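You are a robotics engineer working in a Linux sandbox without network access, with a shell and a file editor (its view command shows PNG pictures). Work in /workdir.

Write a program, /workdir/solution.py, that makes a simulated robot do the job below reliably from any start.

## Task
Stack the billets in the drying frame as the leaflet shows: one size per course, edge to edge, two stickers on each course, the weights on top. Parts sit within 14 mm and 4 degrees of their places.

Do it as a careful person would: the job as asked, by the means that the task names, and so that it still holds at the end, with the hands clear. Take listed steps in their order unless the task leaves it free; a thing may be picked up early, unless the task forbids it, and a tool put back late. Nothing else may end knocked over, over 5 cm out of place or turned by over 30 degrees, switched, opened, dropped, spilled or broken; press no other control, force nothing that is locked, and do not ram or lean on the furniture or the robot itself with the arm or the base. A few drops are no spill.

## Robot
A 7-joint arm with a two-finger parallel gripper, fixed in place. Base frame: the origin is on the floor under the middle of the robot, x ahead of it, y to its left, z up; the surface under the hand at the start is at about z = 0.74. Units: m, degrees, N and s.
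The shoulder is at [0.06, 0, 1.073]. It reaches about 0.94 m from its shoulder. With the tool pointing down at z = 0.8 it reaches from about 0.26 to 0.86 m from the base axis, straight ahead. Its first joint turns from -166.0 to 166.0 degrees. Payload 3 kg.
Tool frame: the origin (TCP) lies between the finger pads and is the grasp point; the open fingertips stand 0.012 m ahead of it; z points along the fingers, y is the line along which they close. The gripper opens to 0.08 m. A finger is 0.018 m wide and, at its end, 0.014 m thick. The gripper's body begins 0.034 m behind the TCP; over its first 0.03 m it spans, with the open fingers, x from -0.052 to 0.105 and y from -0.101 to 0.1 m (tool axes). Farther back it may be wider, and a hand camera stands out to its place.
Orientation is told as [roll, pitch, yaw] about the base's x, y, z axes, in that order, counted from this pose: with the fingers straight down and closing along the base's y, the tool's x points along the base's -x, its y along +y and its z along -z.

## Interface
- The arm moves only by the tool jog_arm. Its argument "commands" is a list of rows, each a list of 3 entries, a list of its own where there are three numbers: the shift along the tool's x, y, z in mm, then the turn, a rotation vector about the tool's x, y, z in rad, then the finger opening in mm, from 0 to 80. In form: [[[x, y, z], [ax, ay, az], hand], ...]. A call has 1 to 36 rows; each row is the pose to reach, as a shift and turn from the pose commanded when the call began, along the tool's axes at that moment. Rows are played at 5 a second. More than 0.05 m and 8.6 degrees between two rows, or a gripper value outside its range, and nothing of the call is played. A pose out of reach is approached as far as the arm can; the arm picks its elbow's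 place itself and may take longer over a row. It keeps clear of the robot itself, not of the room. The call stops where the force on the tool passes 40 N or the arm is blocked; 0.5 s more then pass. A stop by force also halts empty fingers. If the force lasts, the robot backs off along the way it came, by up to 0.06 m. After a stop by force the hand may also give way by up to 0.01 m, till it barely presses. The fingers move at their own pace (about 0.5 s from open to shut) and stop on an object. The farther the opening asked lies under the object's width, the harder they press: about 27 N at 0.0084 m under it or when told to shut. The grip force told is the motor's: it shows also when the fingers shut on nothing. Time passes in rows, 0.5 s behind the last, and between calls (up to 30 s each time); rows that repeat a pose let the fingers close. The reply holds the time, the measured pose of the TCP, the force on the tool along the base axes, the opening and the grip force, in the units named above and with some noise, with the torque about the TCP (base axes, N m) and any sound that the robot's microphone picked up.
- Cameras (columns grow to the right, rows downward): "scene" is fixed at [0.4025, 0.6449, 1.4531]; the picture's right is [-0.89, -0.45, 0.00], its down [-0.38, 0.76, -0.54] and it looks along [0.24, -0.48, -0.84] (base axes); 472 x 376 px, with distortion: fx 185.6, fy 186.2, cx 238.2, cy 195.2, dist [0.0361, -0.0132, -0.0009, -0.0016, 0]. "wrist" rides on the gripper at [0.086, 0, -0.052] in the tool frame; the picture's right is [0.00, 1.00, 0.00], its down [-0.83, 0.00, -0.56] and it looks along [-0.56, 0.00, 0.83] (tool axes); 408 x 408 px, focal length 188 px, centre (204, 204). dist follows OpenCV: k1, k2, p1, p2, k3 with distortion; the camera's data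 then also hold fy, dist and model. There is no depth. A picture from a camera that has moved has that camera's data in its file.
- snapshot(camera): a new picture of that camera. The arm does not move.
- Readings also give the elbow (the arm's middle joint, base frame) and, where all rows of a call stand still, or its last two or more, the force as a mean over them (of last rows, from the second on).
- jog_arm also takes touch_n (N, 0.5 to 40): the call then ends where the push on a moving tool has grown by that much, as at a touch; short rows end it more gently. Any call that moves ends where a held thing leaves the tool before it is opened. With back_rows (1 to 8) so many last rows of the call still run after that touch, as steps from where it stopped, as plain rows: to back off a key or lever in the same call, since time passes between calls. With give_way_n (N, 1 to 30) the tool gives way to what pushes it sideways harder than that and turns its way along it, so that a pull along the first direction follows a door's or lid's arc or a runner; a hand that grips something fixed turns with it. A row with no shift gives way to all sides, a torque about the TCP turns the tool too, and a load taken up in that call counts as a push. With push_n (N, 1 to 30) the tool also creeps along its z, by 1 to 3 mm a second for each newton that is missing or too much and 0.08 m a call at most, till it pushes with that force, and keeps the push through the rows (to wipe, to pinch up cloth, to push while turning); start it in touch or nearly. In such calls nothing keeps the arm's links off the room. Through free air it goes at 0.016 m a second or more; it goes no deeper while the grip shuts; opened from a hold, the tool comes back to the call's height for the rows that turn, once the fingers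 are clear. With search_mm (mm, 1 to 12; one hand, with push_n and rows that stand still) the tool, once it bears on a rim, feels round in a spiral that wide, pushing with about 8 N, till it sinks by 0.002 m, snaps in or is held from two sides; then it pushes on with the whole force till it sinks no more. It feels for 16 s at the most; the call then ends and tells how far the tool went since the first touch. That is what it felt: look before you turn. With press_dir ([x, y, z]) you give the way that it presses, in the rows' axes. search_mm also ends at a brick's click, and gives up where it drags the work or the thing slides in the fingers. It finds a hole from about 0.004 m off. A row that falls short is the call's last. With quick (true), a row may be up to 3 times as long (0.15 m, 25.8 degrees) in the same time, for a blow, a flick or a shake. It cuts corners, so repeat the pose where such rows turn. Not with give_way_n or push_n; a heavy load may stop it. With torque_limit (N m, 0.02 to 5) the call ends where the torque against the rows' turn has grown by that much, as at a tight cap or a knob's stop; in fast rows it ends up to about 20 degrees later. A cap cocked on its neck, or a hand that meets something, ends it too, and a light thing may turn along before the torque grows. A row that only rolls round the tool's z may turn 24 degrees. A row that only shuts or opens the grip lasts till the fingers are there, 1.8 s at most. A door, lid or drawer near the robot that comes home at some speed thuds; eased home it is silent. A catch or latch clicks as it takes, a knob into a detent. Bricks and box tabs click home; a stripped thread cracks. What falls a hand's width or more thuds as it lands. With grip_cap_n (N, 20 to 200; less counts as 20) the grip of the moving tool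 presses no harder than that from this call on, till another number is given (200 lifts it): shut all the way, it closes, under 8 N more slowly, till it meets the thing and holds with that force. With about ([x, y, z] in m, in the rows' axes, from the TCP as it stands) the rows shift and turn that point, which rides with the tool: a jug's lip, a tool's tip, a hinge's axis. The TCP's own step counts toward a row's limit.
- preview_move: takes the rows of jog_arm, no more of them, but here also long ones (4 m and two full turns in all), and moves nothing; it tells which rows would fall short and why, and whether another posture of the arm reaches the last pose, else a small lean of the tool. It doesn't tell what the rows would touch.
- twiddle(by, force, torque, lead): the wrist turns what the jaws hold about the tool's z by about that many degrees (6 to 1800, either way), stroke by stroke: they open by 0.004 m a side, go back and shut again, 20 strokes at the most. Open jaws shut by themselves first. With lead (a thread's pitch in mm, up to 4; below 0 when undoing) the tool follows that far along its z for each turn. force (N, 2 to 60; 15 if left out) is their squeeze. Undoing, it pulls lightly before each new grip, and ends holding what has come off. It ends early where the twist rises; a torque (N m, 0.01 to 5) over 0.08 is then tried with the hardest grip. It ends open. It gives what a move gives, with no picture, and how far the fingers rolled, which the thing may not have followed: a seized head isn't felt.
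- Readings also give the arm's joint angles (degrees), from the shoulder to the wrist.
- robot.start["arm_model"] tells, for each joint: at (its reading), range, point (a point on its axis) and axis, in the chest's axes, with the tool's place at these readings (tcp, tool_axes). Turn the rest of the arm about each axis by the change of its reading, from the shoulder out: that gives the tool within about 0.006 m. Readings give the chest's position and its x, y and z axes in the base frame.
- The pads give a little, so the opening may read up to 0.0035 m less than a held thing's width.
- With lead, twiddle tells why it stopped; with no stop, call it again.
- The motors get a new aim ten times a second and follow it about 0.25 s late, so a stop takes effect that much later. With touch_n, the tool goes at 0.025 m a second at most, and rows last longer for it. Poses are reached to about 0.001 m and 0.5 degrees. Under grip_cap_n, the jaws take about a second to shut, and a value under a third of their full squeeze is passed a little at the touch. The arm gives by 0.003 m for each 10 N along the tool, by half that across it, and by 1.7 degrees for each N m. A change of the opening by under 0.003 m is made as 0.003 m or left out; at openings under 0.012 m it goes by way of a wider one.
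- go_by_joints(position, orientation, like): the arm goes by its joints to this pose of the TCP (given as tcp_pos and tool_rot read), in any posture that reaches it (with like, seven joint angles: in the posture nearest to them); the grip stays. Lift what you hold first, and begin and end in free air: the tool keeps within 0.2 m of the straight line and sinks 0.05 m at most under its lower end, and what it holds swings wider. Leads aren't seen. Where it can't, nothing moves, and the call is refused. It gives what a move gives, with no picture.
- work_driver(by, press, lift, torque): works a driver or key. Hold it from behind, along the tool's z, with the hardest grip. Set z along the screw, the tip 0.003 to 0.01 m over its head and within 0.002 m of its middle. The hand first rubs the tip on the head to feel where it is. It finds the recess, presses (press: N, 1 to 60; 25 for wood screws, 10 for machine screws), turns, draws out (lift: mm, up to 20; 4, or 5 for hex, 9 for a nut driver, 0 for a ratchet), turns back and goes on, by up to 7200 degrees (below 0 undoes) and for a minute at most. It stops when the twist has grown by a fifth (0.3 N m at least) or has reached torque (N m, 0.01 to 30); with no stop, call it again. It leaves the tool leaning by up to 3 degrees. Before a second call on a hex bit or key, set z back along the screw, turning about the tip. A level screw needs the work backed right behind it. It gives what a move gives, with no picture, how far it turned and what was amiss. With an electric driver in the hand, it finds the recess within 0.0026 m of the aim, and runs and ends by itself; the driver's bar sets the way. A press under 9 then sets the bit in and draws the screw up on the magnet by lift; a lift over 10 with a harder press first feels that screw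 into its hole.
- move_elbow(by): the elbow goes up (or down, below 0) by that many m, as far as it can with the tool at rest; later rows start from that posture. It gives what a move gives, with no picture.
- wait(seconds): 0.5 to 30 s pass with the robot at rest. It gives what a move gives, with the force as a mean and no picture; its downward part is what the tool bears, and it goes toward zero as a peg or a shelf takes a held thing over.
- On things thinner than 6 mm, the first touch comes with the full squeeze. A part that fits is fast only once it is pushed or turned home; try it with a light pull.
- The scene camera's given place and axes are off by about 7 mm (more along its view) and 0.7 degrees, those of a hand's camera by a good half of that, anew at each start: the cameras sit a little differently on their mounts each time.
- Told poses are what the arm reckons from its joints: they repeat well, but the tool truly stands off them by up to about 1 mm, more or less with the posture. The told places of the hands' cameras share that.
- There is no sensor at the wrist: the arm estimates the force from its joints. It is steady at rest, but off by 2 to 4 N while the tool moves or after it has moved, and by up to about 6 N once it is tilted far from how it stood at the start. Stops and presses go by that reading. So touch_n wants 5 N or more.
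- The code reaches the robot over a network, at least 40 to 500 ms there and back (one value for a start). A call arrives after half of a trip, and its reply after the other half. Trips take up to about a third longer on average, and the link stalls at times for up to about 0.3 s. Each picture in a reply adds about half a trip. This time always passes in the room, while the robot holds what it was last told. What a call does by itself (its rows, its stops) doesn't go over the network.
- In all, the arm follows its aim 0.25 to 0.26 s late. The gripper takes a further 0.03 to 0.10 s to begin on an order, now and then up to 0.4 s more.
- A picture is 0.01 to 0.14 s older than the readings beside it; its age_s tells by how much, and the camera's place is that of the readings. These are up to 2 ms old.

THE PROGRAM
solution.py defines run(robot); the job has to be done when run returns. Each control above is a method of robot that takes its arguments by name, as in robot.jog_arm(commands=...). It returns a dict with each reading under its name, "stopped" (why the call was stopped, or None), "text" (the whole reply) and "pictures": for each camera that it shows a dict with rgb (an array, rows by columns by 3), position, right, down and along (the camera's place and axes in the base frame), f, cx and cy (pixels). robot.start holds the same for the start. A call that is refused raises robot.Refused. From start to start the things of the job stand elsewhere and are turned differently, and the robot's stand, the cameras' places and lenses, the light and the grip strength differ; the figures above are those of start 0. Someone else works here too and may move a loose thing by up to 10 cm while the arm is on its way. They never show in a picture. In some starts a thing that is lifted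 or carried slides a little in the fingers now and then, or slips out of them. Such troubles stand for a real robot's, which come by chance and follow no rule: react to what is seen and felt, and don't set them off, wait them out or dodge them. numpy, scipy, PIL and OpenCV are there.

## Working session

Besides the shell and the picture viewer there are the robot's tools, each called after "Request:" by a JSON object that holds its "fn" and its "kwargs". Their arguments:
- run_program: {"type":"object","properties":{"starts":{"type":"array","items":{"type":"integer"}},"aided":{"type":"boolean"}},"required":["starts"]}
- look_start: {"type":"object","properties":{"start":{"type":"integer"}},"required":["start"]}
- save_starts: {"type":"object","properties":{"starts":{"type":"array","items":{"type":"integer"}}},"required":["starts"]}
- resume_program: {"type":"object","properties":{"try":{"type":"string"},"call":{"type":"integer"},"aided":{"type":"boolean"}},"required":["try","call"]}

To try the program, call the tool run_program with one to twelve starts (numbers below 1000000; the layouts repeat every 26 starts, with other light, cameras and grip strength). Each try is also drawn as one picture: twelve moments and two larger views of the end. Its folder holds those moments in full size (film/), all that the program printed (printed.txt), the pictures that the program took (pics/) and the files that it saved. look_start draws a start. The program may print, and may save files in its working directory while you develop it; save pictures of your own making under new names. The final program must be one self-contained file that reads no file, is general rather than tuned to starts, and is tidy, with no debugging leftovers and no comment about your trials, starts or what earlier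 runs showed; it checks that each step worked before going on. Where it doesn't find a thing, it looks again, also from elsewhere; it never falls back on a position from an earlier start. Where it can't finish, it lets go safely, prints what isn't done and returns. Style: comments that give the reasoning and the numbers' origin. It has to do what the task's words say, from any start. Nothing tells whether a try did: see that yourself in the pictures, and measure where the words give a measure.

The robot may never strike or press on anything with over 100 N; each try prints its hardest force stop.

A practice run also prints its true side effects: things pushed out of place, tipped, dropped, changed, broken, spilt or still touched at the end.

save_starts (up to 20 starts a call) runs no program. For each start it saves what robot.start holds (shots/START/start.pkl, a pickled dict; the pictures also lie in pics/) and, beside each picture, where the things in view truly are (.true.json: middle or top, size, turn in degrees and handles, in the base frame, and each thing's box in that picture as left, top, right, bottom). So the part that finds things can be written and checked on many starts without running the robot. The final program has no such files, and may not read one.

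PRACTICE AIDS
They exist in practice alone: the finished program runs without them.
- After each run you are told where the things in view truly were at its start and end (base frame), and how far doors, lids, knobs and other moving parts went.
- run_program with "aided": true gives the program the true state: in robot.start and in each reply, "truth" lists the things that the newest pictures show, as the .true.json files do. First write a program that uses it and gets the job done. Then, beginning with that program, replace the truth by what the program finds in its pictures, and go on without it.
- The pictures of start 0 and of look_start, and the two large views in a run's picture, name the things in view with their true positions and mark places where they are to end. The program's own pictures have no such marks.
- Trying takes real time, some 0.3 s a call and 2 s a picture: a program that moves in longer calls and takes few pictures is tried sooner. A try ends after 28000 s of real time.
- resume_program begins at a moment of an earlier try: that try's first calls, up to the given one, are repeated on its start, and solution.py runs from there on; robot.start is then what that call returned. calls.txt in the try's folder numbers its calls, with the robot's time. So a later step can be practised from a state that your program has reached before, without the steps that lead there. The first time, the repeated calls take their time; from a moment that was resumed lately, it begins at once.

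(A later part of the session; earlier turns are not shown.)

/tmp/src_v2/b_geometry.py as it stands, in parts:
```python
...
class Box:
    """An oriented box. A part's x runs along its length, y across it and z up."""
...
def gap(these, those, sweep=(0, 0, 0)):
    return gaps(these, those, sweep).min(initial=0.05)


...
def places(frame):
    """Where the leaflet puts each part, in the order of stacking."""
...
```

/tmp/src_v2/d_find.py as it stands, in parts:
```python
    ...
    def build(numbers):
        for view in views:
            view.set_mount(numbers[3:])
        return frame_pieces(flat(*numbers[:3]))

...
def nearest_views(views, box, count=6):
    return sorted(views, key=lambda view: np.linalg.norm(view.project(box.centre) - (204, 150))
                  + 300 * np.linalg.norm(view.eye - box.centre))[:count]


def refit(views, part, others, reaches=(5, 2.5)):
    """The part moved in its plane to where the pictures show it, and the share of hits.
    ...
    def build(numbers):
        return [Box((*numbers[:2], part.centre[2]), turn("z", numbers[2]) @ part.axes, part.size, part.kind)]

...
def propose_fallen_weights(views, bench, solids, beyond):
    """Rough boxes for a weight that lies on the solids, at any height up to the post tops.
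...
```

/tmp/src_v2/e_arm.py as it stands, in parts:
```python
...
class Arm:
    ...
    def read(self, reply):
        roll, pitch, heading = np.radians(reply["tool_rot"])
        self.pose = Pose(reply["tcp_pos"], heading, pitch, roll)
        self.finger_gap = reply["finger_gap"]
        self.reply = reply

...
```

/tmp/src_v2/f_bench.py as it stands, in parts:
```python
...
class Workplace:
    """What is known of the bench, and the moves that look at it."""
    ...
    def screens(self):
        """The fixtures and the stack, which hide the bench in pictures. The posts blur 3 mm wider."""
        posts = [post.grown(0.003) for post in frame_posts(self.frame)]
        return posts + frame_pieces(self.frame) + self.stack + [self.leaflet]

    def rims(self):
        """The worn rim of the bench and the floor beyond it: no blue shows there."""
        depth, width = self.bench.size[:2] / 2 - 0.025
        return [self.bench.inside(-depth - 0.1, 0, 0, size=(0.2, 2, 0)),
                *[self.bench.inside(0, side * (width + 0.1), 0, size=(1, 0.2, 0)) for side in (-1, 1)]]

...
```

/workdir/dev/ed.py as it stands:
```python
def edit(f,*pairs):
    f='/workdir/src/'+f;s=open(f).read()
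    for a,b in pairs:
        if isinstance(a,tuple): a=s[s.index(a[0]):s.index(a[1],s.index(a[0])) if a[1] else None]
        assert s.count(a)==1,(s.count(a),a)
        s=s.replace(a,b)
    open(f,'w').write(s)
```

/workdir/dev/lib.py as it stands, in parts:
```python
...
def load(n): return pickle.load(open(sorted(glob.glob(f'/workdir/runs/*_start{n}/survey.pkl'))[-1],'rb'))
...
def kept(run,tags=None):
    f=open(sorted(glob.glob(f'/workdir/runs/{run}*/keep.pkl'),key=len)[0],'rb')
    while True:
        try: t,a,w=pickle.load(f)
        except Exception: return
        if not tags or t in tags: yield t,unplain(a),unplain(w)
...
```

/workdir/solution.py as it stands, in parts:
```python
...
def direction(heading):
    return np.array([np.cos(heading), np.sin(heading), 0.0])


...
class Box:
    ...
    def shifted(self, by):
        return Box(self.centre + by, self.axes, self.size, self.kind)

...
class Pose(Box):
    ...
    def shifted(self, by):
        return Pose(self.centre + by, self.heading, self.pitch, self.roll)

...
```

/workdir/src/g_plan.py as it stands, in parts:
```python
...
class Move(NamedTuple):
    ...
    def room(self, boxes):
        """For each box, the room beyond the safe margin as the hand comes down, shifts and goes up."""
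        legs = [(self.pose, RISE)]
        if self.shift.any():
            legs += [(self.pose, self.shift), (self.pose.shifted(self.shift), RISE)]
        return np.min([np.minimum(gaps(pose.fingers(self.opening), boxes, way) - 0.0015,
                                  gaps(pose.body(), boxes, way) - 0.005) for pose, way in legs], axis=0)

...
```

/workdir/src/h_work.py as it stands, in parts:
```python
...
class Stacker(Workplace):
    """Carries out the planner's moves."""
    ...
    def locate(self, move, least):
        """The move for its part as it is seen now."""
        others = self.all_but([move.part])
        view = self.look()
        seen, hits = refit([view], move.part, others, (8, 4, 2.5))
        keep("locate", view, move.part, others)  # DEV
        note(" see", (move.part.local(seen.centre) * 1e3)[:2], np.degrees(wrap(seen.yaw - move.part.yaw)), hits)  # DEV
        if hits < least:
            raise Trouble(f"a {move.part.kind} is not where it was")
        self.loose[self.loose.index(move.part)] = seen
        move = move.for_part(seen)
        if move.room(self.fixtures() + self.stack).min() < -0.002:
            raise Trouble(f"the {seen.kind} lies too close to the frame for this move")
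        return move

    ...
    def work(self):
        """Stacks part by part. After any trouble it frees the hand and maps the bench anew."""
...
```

```bash
cd /workdir && cat > /tmp/t3.py <<'E'
exec(open('/workdir/dev/lib.py').read())
from multiprocessing import Pool
def desc(b): return None if b is None else '%s %d s%d w%d'%((b.centre*1e3).round().astype(int),np.degrees(b.yaw),round(np.degrees(np.arcsin(b.axes[2,0]))),round(b.size[1]*1e3))
def case(a):
    run,k=a
    t,(views,found,stack),(frame,bench,leaflet,loose)=next(itertools.islice(kept(run,['resurvey']),k,None))
    w=Workplace.__new__(Workplace);w.frame,w.bench,w.leaflet,w.stack=frame,bench,leaflet,stack
    solids=w.screens()+[p for p in found if not p.propped]
    rough=propose_fallen_weights(views,bench,solids,w.rims()+w.room());n=len(rough)*3//7
    fits=[refit(nearest_views(views,b),b,solids,(3,2.5)) for b in rough]
    A=max(fits[:n],key=lambda f:f[1],default=(None,0));B=max(fits[n:],key=lambda f:f[1],default=(None,0))
    return f'{run[:3]}_{run[9:]}/{k} n{len(stack)} {A[1]:.2f} {desc(A[0])} | {B[1]:.2f} {desc(B[0])} gap {gap([B[0]],solids) if B[0] else 0:.3f}'+(' <<<' if B[1]>max(A[1],.6) else '')
C=[('022_start0',1),('029_start4',0),('033_start34',0),('033_start35',6),('036_start52',1),('038_start1',0),('038_start11',0),('038_start14',1),('038_start20',0),('038_start3',1),('038_start8',2),('039_start0',0),('039_start11',0),('039_start17',0),('039_start24',2),('039_start8',1),('039_start9',1),('041_start0',2),('041_start10',3),('041_start13',2),('041_start21',2),('041_start22',1),('041_start9',0),('043_start119',0),('043_start123',0),('019_start1',1)]
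with Pool(2) as p:
    for r in p.imap(case,C): print(r,flush=True)
E
OMP_NUM_THREADS=1 timeout 500 python /tmp/t3.py
```

```text
022_0/1 n18 1.00 [405 333 746] 179 s0 w25 | 0.00 [509 332 747] 179 s0 w25 gap 0.050
029_4/0 n19 1.00 [477 610 746] 124 s0 w25 | 1.00 [476 609 747] -55 s0 w25 gap 0.050
033_34/0 n18 0.98 [ 312 -360  747] -90 s0 w25 | 0.00 [ 313 -272  747] -90 s0 w25 gap 0.025
033_35/6 n18 1.00 [ 120 -476  746] 135 s0 w25 | 0.00 [ 191 -546  747] 135 s0 w25 gap 0.050
036_52/1 n19 0.92 [371 419 747] 5 s0 w25 | 0.00 [284 411 747] 5 s0 w25 gap 0.050
038_1/0 n1 0.98 [ 480 -211  747] 164 s0 w25 | 0.00 [ 574 -237  747] 164 s0 w25 gap -0.014
038_11/0 n18 0.97 [509  65 881] 175 s0 w25 | 0.27 [408 -57 801] 179 s27 w25 gap -0.015
038_14/1 n18 0.99 [624 197 799] 92 s-25 w25 | 0.99 [624 197 799] 92 s-26 w25 gap 0.000 <<<
038_20/0 n18 1.00 [ 472 -478  746] 15 s0 w25 | 0.00 [ 361 -508  747] 15 s0 w25 gap 0.050
038_3/1 n18 0.88 [490  74 879] -6 s0 w25 | 0.21 [685  52 815] -5 s-35 w25 gap -0.014
038_8/2 n2 1.00 [734 -65 747] 82 s0 w25 | 1.00 [734 -65 747] 82 s0 w25 gap 0.012
039_0/0 n2 1.00 [726  92 746] 85 s0 w25 | 0.00 [718 -15 747] 85 s0 w25 gap 0.010
039_11/0 n4 1.00 [695  78 746] 97 s0 w25 | 0.16 [536 -76 786] 88 s-19 w25 gap -0.013
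039_17/0 n18 0.94 [492 308 756] -88 s4 w25 | 0.00 [489 394 751] -88 s2 w25 gap 0.050
039_24/2 n18 0.93 [ 456 -189  746] 73 s0 w25 | 0.92 [ 456 -189  747] -106 s0 w25 gap 0.047
039_8/1 n15 0.99 [ 330 -354  746] 105 s0 w25 | 0.00 [ 353 -438  747] 105 s0 w25 gap 0.050
039_9/1 n10 1.00 [ 256 -395  746] 135 s0 w25 | 0.00 [ 361 -497  748] 135 s-1 w25 gap 0.007
041_0/2 n18 0.90 [449 118 913] 109 s16 w25 | 0.00 [494 -71 817] -83 s-36 w25 gap -0.028
041_10/3 n19 0.95 [577 219 814] 91 s-34 w25 | 0.95 [577 219 814] 91 s-34 w25 gap 0.000
041_13/2 n18 0.92 [312 393 896] 38 s0 w25 | 0.23 [472 545 812] -128 s33 w25 gap -0.014
041_21/2 n5 0.90 [700 211 763] -50 s-6 w25 | 0.27 [649 268 804] 123 s25 w14 gap -0.001
041_22/1 n18 0.85 [421 395 893] 91 s6 w25 | 0.00 [421 583 806] 86 s-29 w25 gap -0.015
041_9/0 n1 0.86 [ 331 -434  769] -98 s-2 w25 | 0.60 [ 333 -433  759] 79 s-6 w25 gap -0.021
043_119/0 n18 1.00 [ 385 -512  746] -86 s0 w25 | 0.00 [ 379 -416  747] -86 s0 w25 gap 0.050
043_123/0 n18 1.00 [718  -8 744] -90 s0 w25 | 1.00 [716  -8 747] 89 s0 w25 gap 0.024
019_1/1 n4 1.00 [ 717 -177  747] 105 s0 w25 | 0.00 [ 740 -263  747] 105 s0 w25 gap 0.026
```

```bash
cd /workdir && python - <<'E'
import pickle,os
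a=pickle.load(open('/tmp/w232.pkl','rb'))
s=f'''
def run(robot):
    w=Stacker(robot);w.bench,w.leaflet,w.frame=[Box(c,np.array(x),z) for c,x,z in {[(c.tolist(),x.tolist(),z.tolist()) for c,x,z in a[:3]]}]
    P=places(w.frame);near=sorted(P[18:],key=lambda p:p.centre[0])[0];w.stack=P[:18]+[near];w.mount=np.array({a[3].tolist()});w.settled=w.shaken=True;w.surveys=2
    w.work()
'''
open('/tmp/extra.py','w').write(open('dev/devtools.py').read()+s)
os.system('python dev/build.py /tmp/extra.py')
E
sed -n 874,881p runs/054_start232/calls.txt | tr '\n' ';'
```

```text
874 1895.8 s jog_arm;875 1896.1 s snapshot;876 1918.3 s jog_arm;877 1918.6 s snapshot;878 1920.5 s jog_arm;879 1925.7 s jog_arm;880 1926.0 s snapshot;881 1928.3 s jog_arm;
```

Request:
{"fn": "resume_program", "kwargs": {"try": "054_start232", "call": 879}}

```text
start 232: the program ran to its end; ended at 2956 s after 568 calls; force stops 0; side effects: none; picture: runs/055_start232/film.png
truly, at the start (base frame, m): drying frame middle [0.562, 0.1, 0.83], turned -94.0 degrees; short square billet middle [0.474, 0.381, 0.755], turned -88.0 degrees; short square billet middle [0.459, 0.532, 0.755], turned -90.0 degrees; short square billet middle [0.495, -0.162, 0.755], turned -91.0 degrees; short square billet middle [0.489, -0.305, 0.755], turned -90.0 degrees; short square billet middle [0.493, -0.472, 0.755], turned -73.0 degrees; short sticker middle [0.671, 0.431, 0.748], turned 2.0 degrees; short sticker middle [0.68, -0.151, 0.748], turned -1.0 degrees; short narrow billet middle [0.498, 0.465, 0.752], turned -90.0 degrees; short narrow billet middle [0.527, 0.713, 0.752], turned -80.0 degrees; short narrow billet middle [0.472, -0.087, 0.752], turned -88.0 degrees; short narrow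 billet middle [0.504, -0.368, 0.752], turned -92.0 degrees; short sticker middle [0.725, 0.399, 0.748], turned -5.0 degrees; short sticker middle [0.732, -0.105, 0.748], turned 5.0 degrees; short wide billet middle [0.47, 0.302, 0.749], turned -92.0 degrees; short wide billet middle [0.542, 0.607, 0.749], turned -95.0 degrees
truly, at the end (base frame, m): drying frame middle [0.562, 0.1, 0.83], turned -94.0 degrees; short square billet middle [0.557, 0.029, 0.785], turned -94.0 degrees; short narrow billet middle [0.56, 0.077, 0.828], turned -94.0 degrees; short narrow billet middle [0.564, 0.121, 0.828], turned -94.0 degrees; short narrow billet middle [0.557, 0.033, 0.828], turned -94.0 degrees; short sticker middle [0.464, 0.107, 0.848], turned 176.0 degrees; short wide billet middle [0.569, 0.157, 0.865], turned 86.0 degrees; short wide billet middle [0.566, 0.099, 0.865], turned 86.0 degrees; short wide billet middle [0.558, 0.041, 0.865], turned -94.0 degrees; short sticker middle [0.663, 0.093, 0.882], turned 176.0 degrees; short sticker middle [0.463, 0.107, 0.882], turned -4.0 degrees; steel weight middle [0.663, 0.092, 0.897], turned -94.0 degrees; steel weight middle [0.463, 0.106, 0.897], turned 86.0 degrees; leaflet middle [1.002, 0.115, 0.873], turned -90.0 degrees
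Looking again: the weight lies too close to the frame for this move
Looking again: the weight lies too close to the frame for this move
Looking again: a fallen part was not found, and it may lie on the stack
Looking again: the arm fell short
Looking again: the arm fell short
Looking again: the part slipped out of the fingers
The stack is complete.
```

```bash
cd /workdir && cp /tmp/final_v2.py solution.py; d=$(ls -d runs/* | tail -1); echo $d; cut -c1-330 $d/log.txt | head -30
```

```text
runs/055_start232
 frame (0.15 -0.54) -0.11 60 1.0
survey {'weight': 1} ()
survey {'weight': 1} () fit wei 25.0 (714.0 15.9 815.8) (-0.93 0.10 -0.01) 0 fit wei 25.0 (710.1 17.4 811.3) (-0.20 -0.05 0.01) 0 fit wei 25.0 (710.2 14.7 814.2) (-3.3 -0.06 0.05) 0 fit wei 25.0 (817.1 27.9 704.4) (7.4 0.06 -4.1) 0 fit wei 25.0 (810.4 27.7 714.3) (4.7 0.05 -3.5) 0 fit wei 25.0 (858.0 35.2 778.6) (1.1 0.68 -0.49)
19 carry wei (794 29) -12 t2012 see (-30.3 1.3) 0.08 1.0
TROUBLE the weight lies too close to the frame for this move (796.6 28.6 990.2) (-2.3 -0.30 0.60) 2032.8 () frame (-0.12 -0.47) -0.06 59 1.0
survey {'weight': 1} ()
survey {'weight': 1} () fit wei 25.0 (677.5 18.8 862.3) (0.54 -0.18 0.26) 0 fit wei 25.0 (697.5 24.0 849.3) (2.8 0.85 1.1) 0 fit wei 25.0 (84.4 25.0 721.4) (0.00 0.00 0.00) 0 fit wei 25.0 (834.4 32.1 788.8) (0.40 -1.3 -0.19) 0.65 fit wei 25.0 (841.5 30.8 714.0) (-0.23 -3.6 -0.05) 0.12 fit wei 25.0 (835.8 32.9 788.5) (-0.39 -0.63
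19 carry wei (795 29) -4 t2128 see (30.8 -1.7) -0.13 0.95
TROUBLE the weight lies too close to the frame for this move (796.8 27.2 989.2) (-0.70 -0.80 0.40) 2148.1 () frame (-0.13 -0.40) -0.11 60 1.0
survey {'weight': 1} ()
survey {'weight': 1} () fit wei 25.0 (697.9 20.1 829.7) (-0.02 -0.13 0.01) 0 fit wei 25.0 (693.6 17.0 813.9) (0.45 -0.16 -0.00) 0 fit wei 25.0 (693.3 20.0 828.6) (-0.03 0.27 0.01) 0 fit wei 25.0 (715.4 14.7 803.6) (0.23 -0.20 -0.03) 0 fit wei 25.0 (701.6 17.5 818.9) (0.23 -0.16 0.02) 0 fit wei 25.0 (724.9 17.4 807.1) (-4.8 -0.14
TROUBLE a fallen part was not found, and it may lie on the stack (306.9 491.7 1014.6) (-0.20 -1.0 0.60) 2243.5 () frame (0.21 -0.52) -0.11 60 1.0
survey {'weight': 1} ()
survey {'weight': 1} () fit wei 25.0 (839.8 35.0 787.0) (0.29 -0.23 -0.13) 0 fit wei 25.0 (845.9 35.6 784.5) (0.29 -0.50 -0.13) 0 fit wei 25.0 (839.2 35.1 787.6) (-0.05 -0.31 0.02) 0 fit wei 25.0 (816.7 32.1 796.7) (0.27 -0.14 -0.12) 0.69 fit wei 14.0 (870.4 35.8 818.6) (0.00 0.00 0.00) 0 fit wei 25.0 (821.8 33.3 795.2) (-0.82 -
19 carry wei (795 28) 12 t2343 see (-31.3 0.11) -0.03 0.97
TROUBLE the arm fell short (819.2 29.7 907.4) (-0.70 -0.90 -0.70) 2365.4 (out of reach, approached as far as the arm can: row 11 (row 11: the arm is stretched; shor) unwind (3.2 70.4 -3.1 23.5 2.3 98.0 -2.1) -> (4.5 -1.7 -2.1) frame (-0.17 -0.46) -0.12 58 1.0
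survey {'weight': 1} ()
survey {'weight': 1} () fit wei 25.0 (703.2 55.1 751.3) (0.12 -0.82 -0.00) 0 fit wei 25.0 (337.8 50.3 693.8) (0.00 0.00 0.00) 0 fit wei 25.0 (822.5 32.4 799.0) (0.11 -0.27 -0.04) 0.70 fit wei 25.0 (354.7 31.4 795.9) (0.00 0.00 0.00) 0 fit wei 25.0 (809.4 55.3 721.8) (0.81 -0.13 -0.32) 0 fit wei 25.0 (820.9 32.7 796.8) (0.12 -0.5
19 carry wei (795 29) -12 t2457 see (-30.6 1.2) 0.07 1.0
TROUBLE the arm fell short (814.4 30.2 947.2) (-2.4 -1.8 -0.30) 2477.6 (out of reach, approached as far as the arm can: row 3 (row 3: the arm is stretched; short ) unwind (-0.40 66.2 10.5 25.9 -9.7 100.3 -180.2) -> (-2.9 -1.7 5.2) frame (-0.23 -0.50) -0.08 59 1.0
survey {'weight': 1} ()
survey {'weight': 1} () fit wei 25.0 (571.8 21.0 815.8) (9.5 0.07 -0.78) 0.97 fit wei 25.0 (833.4 34.8 785.8) (2.9 -0.77 -1.8) 0 fit wei 25.0 (838.6 32.0 786.6) (0.05 -0.08 -0.02) 0 fit wei 25.0 (566.6 13.2 837.1) (-13.7 -0.39 1.4) 0.36 fit wei 25.0 (823.7 31.3 793.1) (-0.03 0.31 0.02) 0 fit wei 25.0 (837.5 32.1 786.8) (0.14 0.1
19 carry wei (797 29) 12 t2577 see (-15.0 0.28) 0.09 1.0 see (2.0 0.28) -0.10 1.0 grip 15.0 21.5 unwind (1.6 65.9 2.4 26.8 -2.6 98.8 -1.3) -> (-0.80 -1.7 2.9) down (0.26 -0.38 7.3) frame (0.15 -0.45) -0.09 59 1.0
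survey {} ((weight (432.6 -253.6) 25.0)) course 1.0 ((-14 0) (4 0) (3 -1)) push 0.82 -4.4 False centred 24.5
19 roll wei (432 -253) 12 t2739 see (-0.42 0.60) -0.00 1.0 see (0.07 0.76) 0.04 1.0 top (0.30 -0.59 -0.19) rolled (-0.94 -0.96 -15.1) (-2.1 -0.30 -0.30) False frame (-0.26 -0.43) -0.07 59 1.0
survey {} ((weight (424.2 -258.6) 14.0))
19 stack wei (424 -258) 22 t2829 see (-0.25 -0.27) -0.06 1.0 see (0.45 0.21) -0.03 0.97 grip 24.8 22.2
TROUBLE the part slipped out of the fingers (426.1 -261.1 969.5) (-0.20 0.20 -1.7) 2851.1 (heard: thud) frame (0.04 -0.51) -0.10 60 1.0
survey {} ()
19 stack wei (384 -281) 22 t2912 see (-0.07 0.23) -0.12 1.0 see (-0.04 -0.02) 0.06 1.0 grip 24.8 21.9 held (2.4 -0.17) (-0.81 0.01) 100.2 48 thread (-0.45 0.03 0.37) thread (-0.45 0.03 0.37)
```

```bash
cd /workdir && python - <<'E'
exec(open('/workdir/dev/ed.py').read())
edit('h_work.py',
('''        self.loose[self.loose.index(move.part)] = seen
''','''        if abs(seen.axes[2, 0]) > 0.3:
            # What a part leans on hides its ends, so along its length the survey's many views count.
            along = direction(seen.yaw)
            seen = seen.shifted(along * (along @ (move.part.centre - seen.centre)))
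        self.loose[self.loose.index(move.part)] = seen
'''))
E
python dev/build.py && cp solution.py /tmp/final_v3.py && diff /tmp/final_v2.py /tmp/final_v3.py | grep -c '^[<>]'; awk 'length>120' /tmp/final_v3.py; python dev/build.py /tmp/extra.py
```

```text
unused ['run']
undefined set()
1935 lines
61
```

Request:
{"fn": "resume_program", "kwargs": {"try": "054_start232", "call": 879}}

```text
start 232: the program ran to its end; ended at 2308 s after 208 calls; force stops 0; side effects: none; picture: runs/056_start232/film.png
truly, at the start (base frame, m): drying frame middle [0.562, 0.1, 0.83], turned -94.0 degrees; short square billet middle [0.474, 0.381, 0.755], turned -88.0 degrees; short square billet middle [0.459, 0.532, 0.755], turned -90.0 degrees; short square billet middle [0.495, -0.162, 0.755], turned -91.0 degrees; short square billet middle [0.489, -0.305, 0.755], turned -90.0 degrees; short square billet middle [0.493, -0.472, 0.755], turned -73.0 degrees; short sticker middle [0.671, 0.431, 0.748], turned 2.0 degrees; short sticker middle [0.68, -0.151, 0.748], turned -1.0 degrees; short narrow billet middle [0.498, 0.465, 0.752], turned -90.0 degrees; short narrow billet middle [0.527, 0.713, 0.752], turned -80.0 degrees; short narrow billet middle [0.472, -0.087, 0.752], turned -88.0 degrees; short narrow billet middle [0.504, -0.368, 0.752], turned -92.0 degrees; short sticker middle [0.725, 0.399, 0.748], turned -5.0 degrees; short sticker middle [0.732, -0.105, 0.748], turned 5.0 degrees; short wide billet middle [0.47, 0.302, 0.749], turned -92.0 degrees; short wide billet middle [0.542, 0.607, 0.749], turned -95.0 degrees
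truly, at the end (base frame, m): drying frame middle [0.562, 0.1, 0.83], turned -94.0 degrees; short square billet middle [0.557, 0.029, 0.785], turned -94.0 degrees; short narrow billet middle [0.56, 0.077, 0.828], turned -94.0 degrees; short narrow billet middle [0.564, 0.121, 0.828], turned -94.0 degrees; short narrow billet middle [0.557, 0.033, 0.828], turned -94.0 degrees; short sticker middle [0.464, 0.107, 0.848], turned 176.0 degrees; short wide billet middle [0.569, 0.157, 0.865], turned 86.0 degrees; short wide billet middle [0.566, 0.099, 0.865], turned 86.0 degrees; short wide billet middle [0.558, 0.041, 0.865], turned -94.0 degrees; short sticker middle [0.664, 0.093, 0.882], turned 177.0 degrees; short sticker middle [0.463, 0.107, 0.882], turned -4.0 degrees; steel weight middle [0.663, 0.093, 0.897], turned -94.0 degrees; steel weight middle [0.463, 0.106, 0.897], turned 86.0 degrees; leaflet middle [1.002, 0.115, 0.873], turned -90.0 degrees
The stack is complete.
```

```bash
cd /workdir && cp /tmp/final_v3.py solution.py; d=$(ls -d runs/* | tail -1); echo $d; grep -v "^survey" $d/log.txt | cut -c1-240 | head -14
```

```text
runs/056_start232
 frame (0.05 -0.44) -0.08 58 1.0
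19 carry wei (796 29) -12 t2011 see (-26.4 1.5) 0.00 0.97 see (-15.2 0.24) 0.05 0.89 grip 15.0 22.4 down (0.16 -0.38 0.08) frame (0.08 -0.47) -0.10 59 1.0
19 roll wei (426 -242) -12 t2170 see (0.41 -0.52) -0.05 1.0 see (0.77 -0.79) 0.18 0.97 top (-0.10 0.09 -0.29) rolled (-0.36 -1.9 -15.6) (-1.1 -0.40 0.30) False frame (0.06 -0.36) -0.08 59 1.0
19 stack wei (432 -238) 22 t2264 see (0.39 -0.08) -0.09 1.0 see (-0.06 0.05) -0.04 0.98 grip 24.8 22.1 held (1.7 -0.44) (0.20 -0.09) 100.0 50 thread (0.16 -0.03 0.37) thread (0.16 -0.03 0.37)
```

```bash
cd /workdir && cmp solution.py /tmp/final_v3.py && grep -c -E "truth|pickle|note\(|keep\(|# DEV" solution.py; python -c "import ast;ast.parse(open('solution.py').read())" && diff /tmp/final_v2.py solution.py | grep '^>' | cut -c1-125 | tail -34
```

```text
0
>     # From the bench to the upper courses a weight rises by about 0.45. A cover shows where it passes that height.
>     for box, slope, (_, sides) in itertools.product(best, (0.45, -0.45), lying_sizes(["weight"])):
>         build = functools.partial(leaning, sides)
>         along = (box.centre[2] - build((0, 0, 0, slope))[0].centre[2]) / np.tan(slope)
>         boxes.append(fitted(box, build, (*box.point(along, 0, 0)[:2], box.yaw, slope)))
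> def nudges(part, shift, fixed):
>     """Ways to shove a part with the narrow side of the shut fingers, which lies 9.5 mm from their middle.
> 
>     The hand's long body then lies across the way and leans back, clear of what is stacked on the part.
>     """
>     way = unit(shift)
>     spot = part.centre - way * (abs(way @ part.axes) @ part.size / 2 + 0.006 + 0.0095)
>     for swing, pitch in np.radians([(0, -7), (180, 22)]):
>         pose = level_with(part, spot, np.arctan2(way[1], way[0]) + swing, pitch)
>         move = Move("drag", part, pose, 0, part.shifted(shift + 0.006 * way))
>         if move.possible(fixed):
>             yield move
> 
> 
>         if abs(seen.axes[2, 0]) > 0.3:
>             # What a part leans on hides its ends, so along its length the survey's many views count.
>             along = direction(seen.yaw)
>             seen = seen.shifted(along * (along @ (move.part.centre - seen.centre)))
>         fixed = self.room() + frame_posts(self.frame) + [part for part in self.stack if part.centre[2] > parts[0].top]
>         moves = list(pushes(parts[0], shift, fixed))
>         moves = moves or list(nudges(parts[0], shift, fixed))
>     def inspect_course(self):
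>         """Looks at the top course from above, once it is full, and pushes in a billet that stands out at an end."""
>         kind = next((part.kind for part in self.stack[::-1] if part.kind in BILLETS), None)
>         course, arm = [part for part in self.stack if part.kind == kind], self.arm
>         if not course or len(course) < dict(LAYERS)[kind]:
>             return
>             self.inspect_course()
>             self.inspect_course()
```

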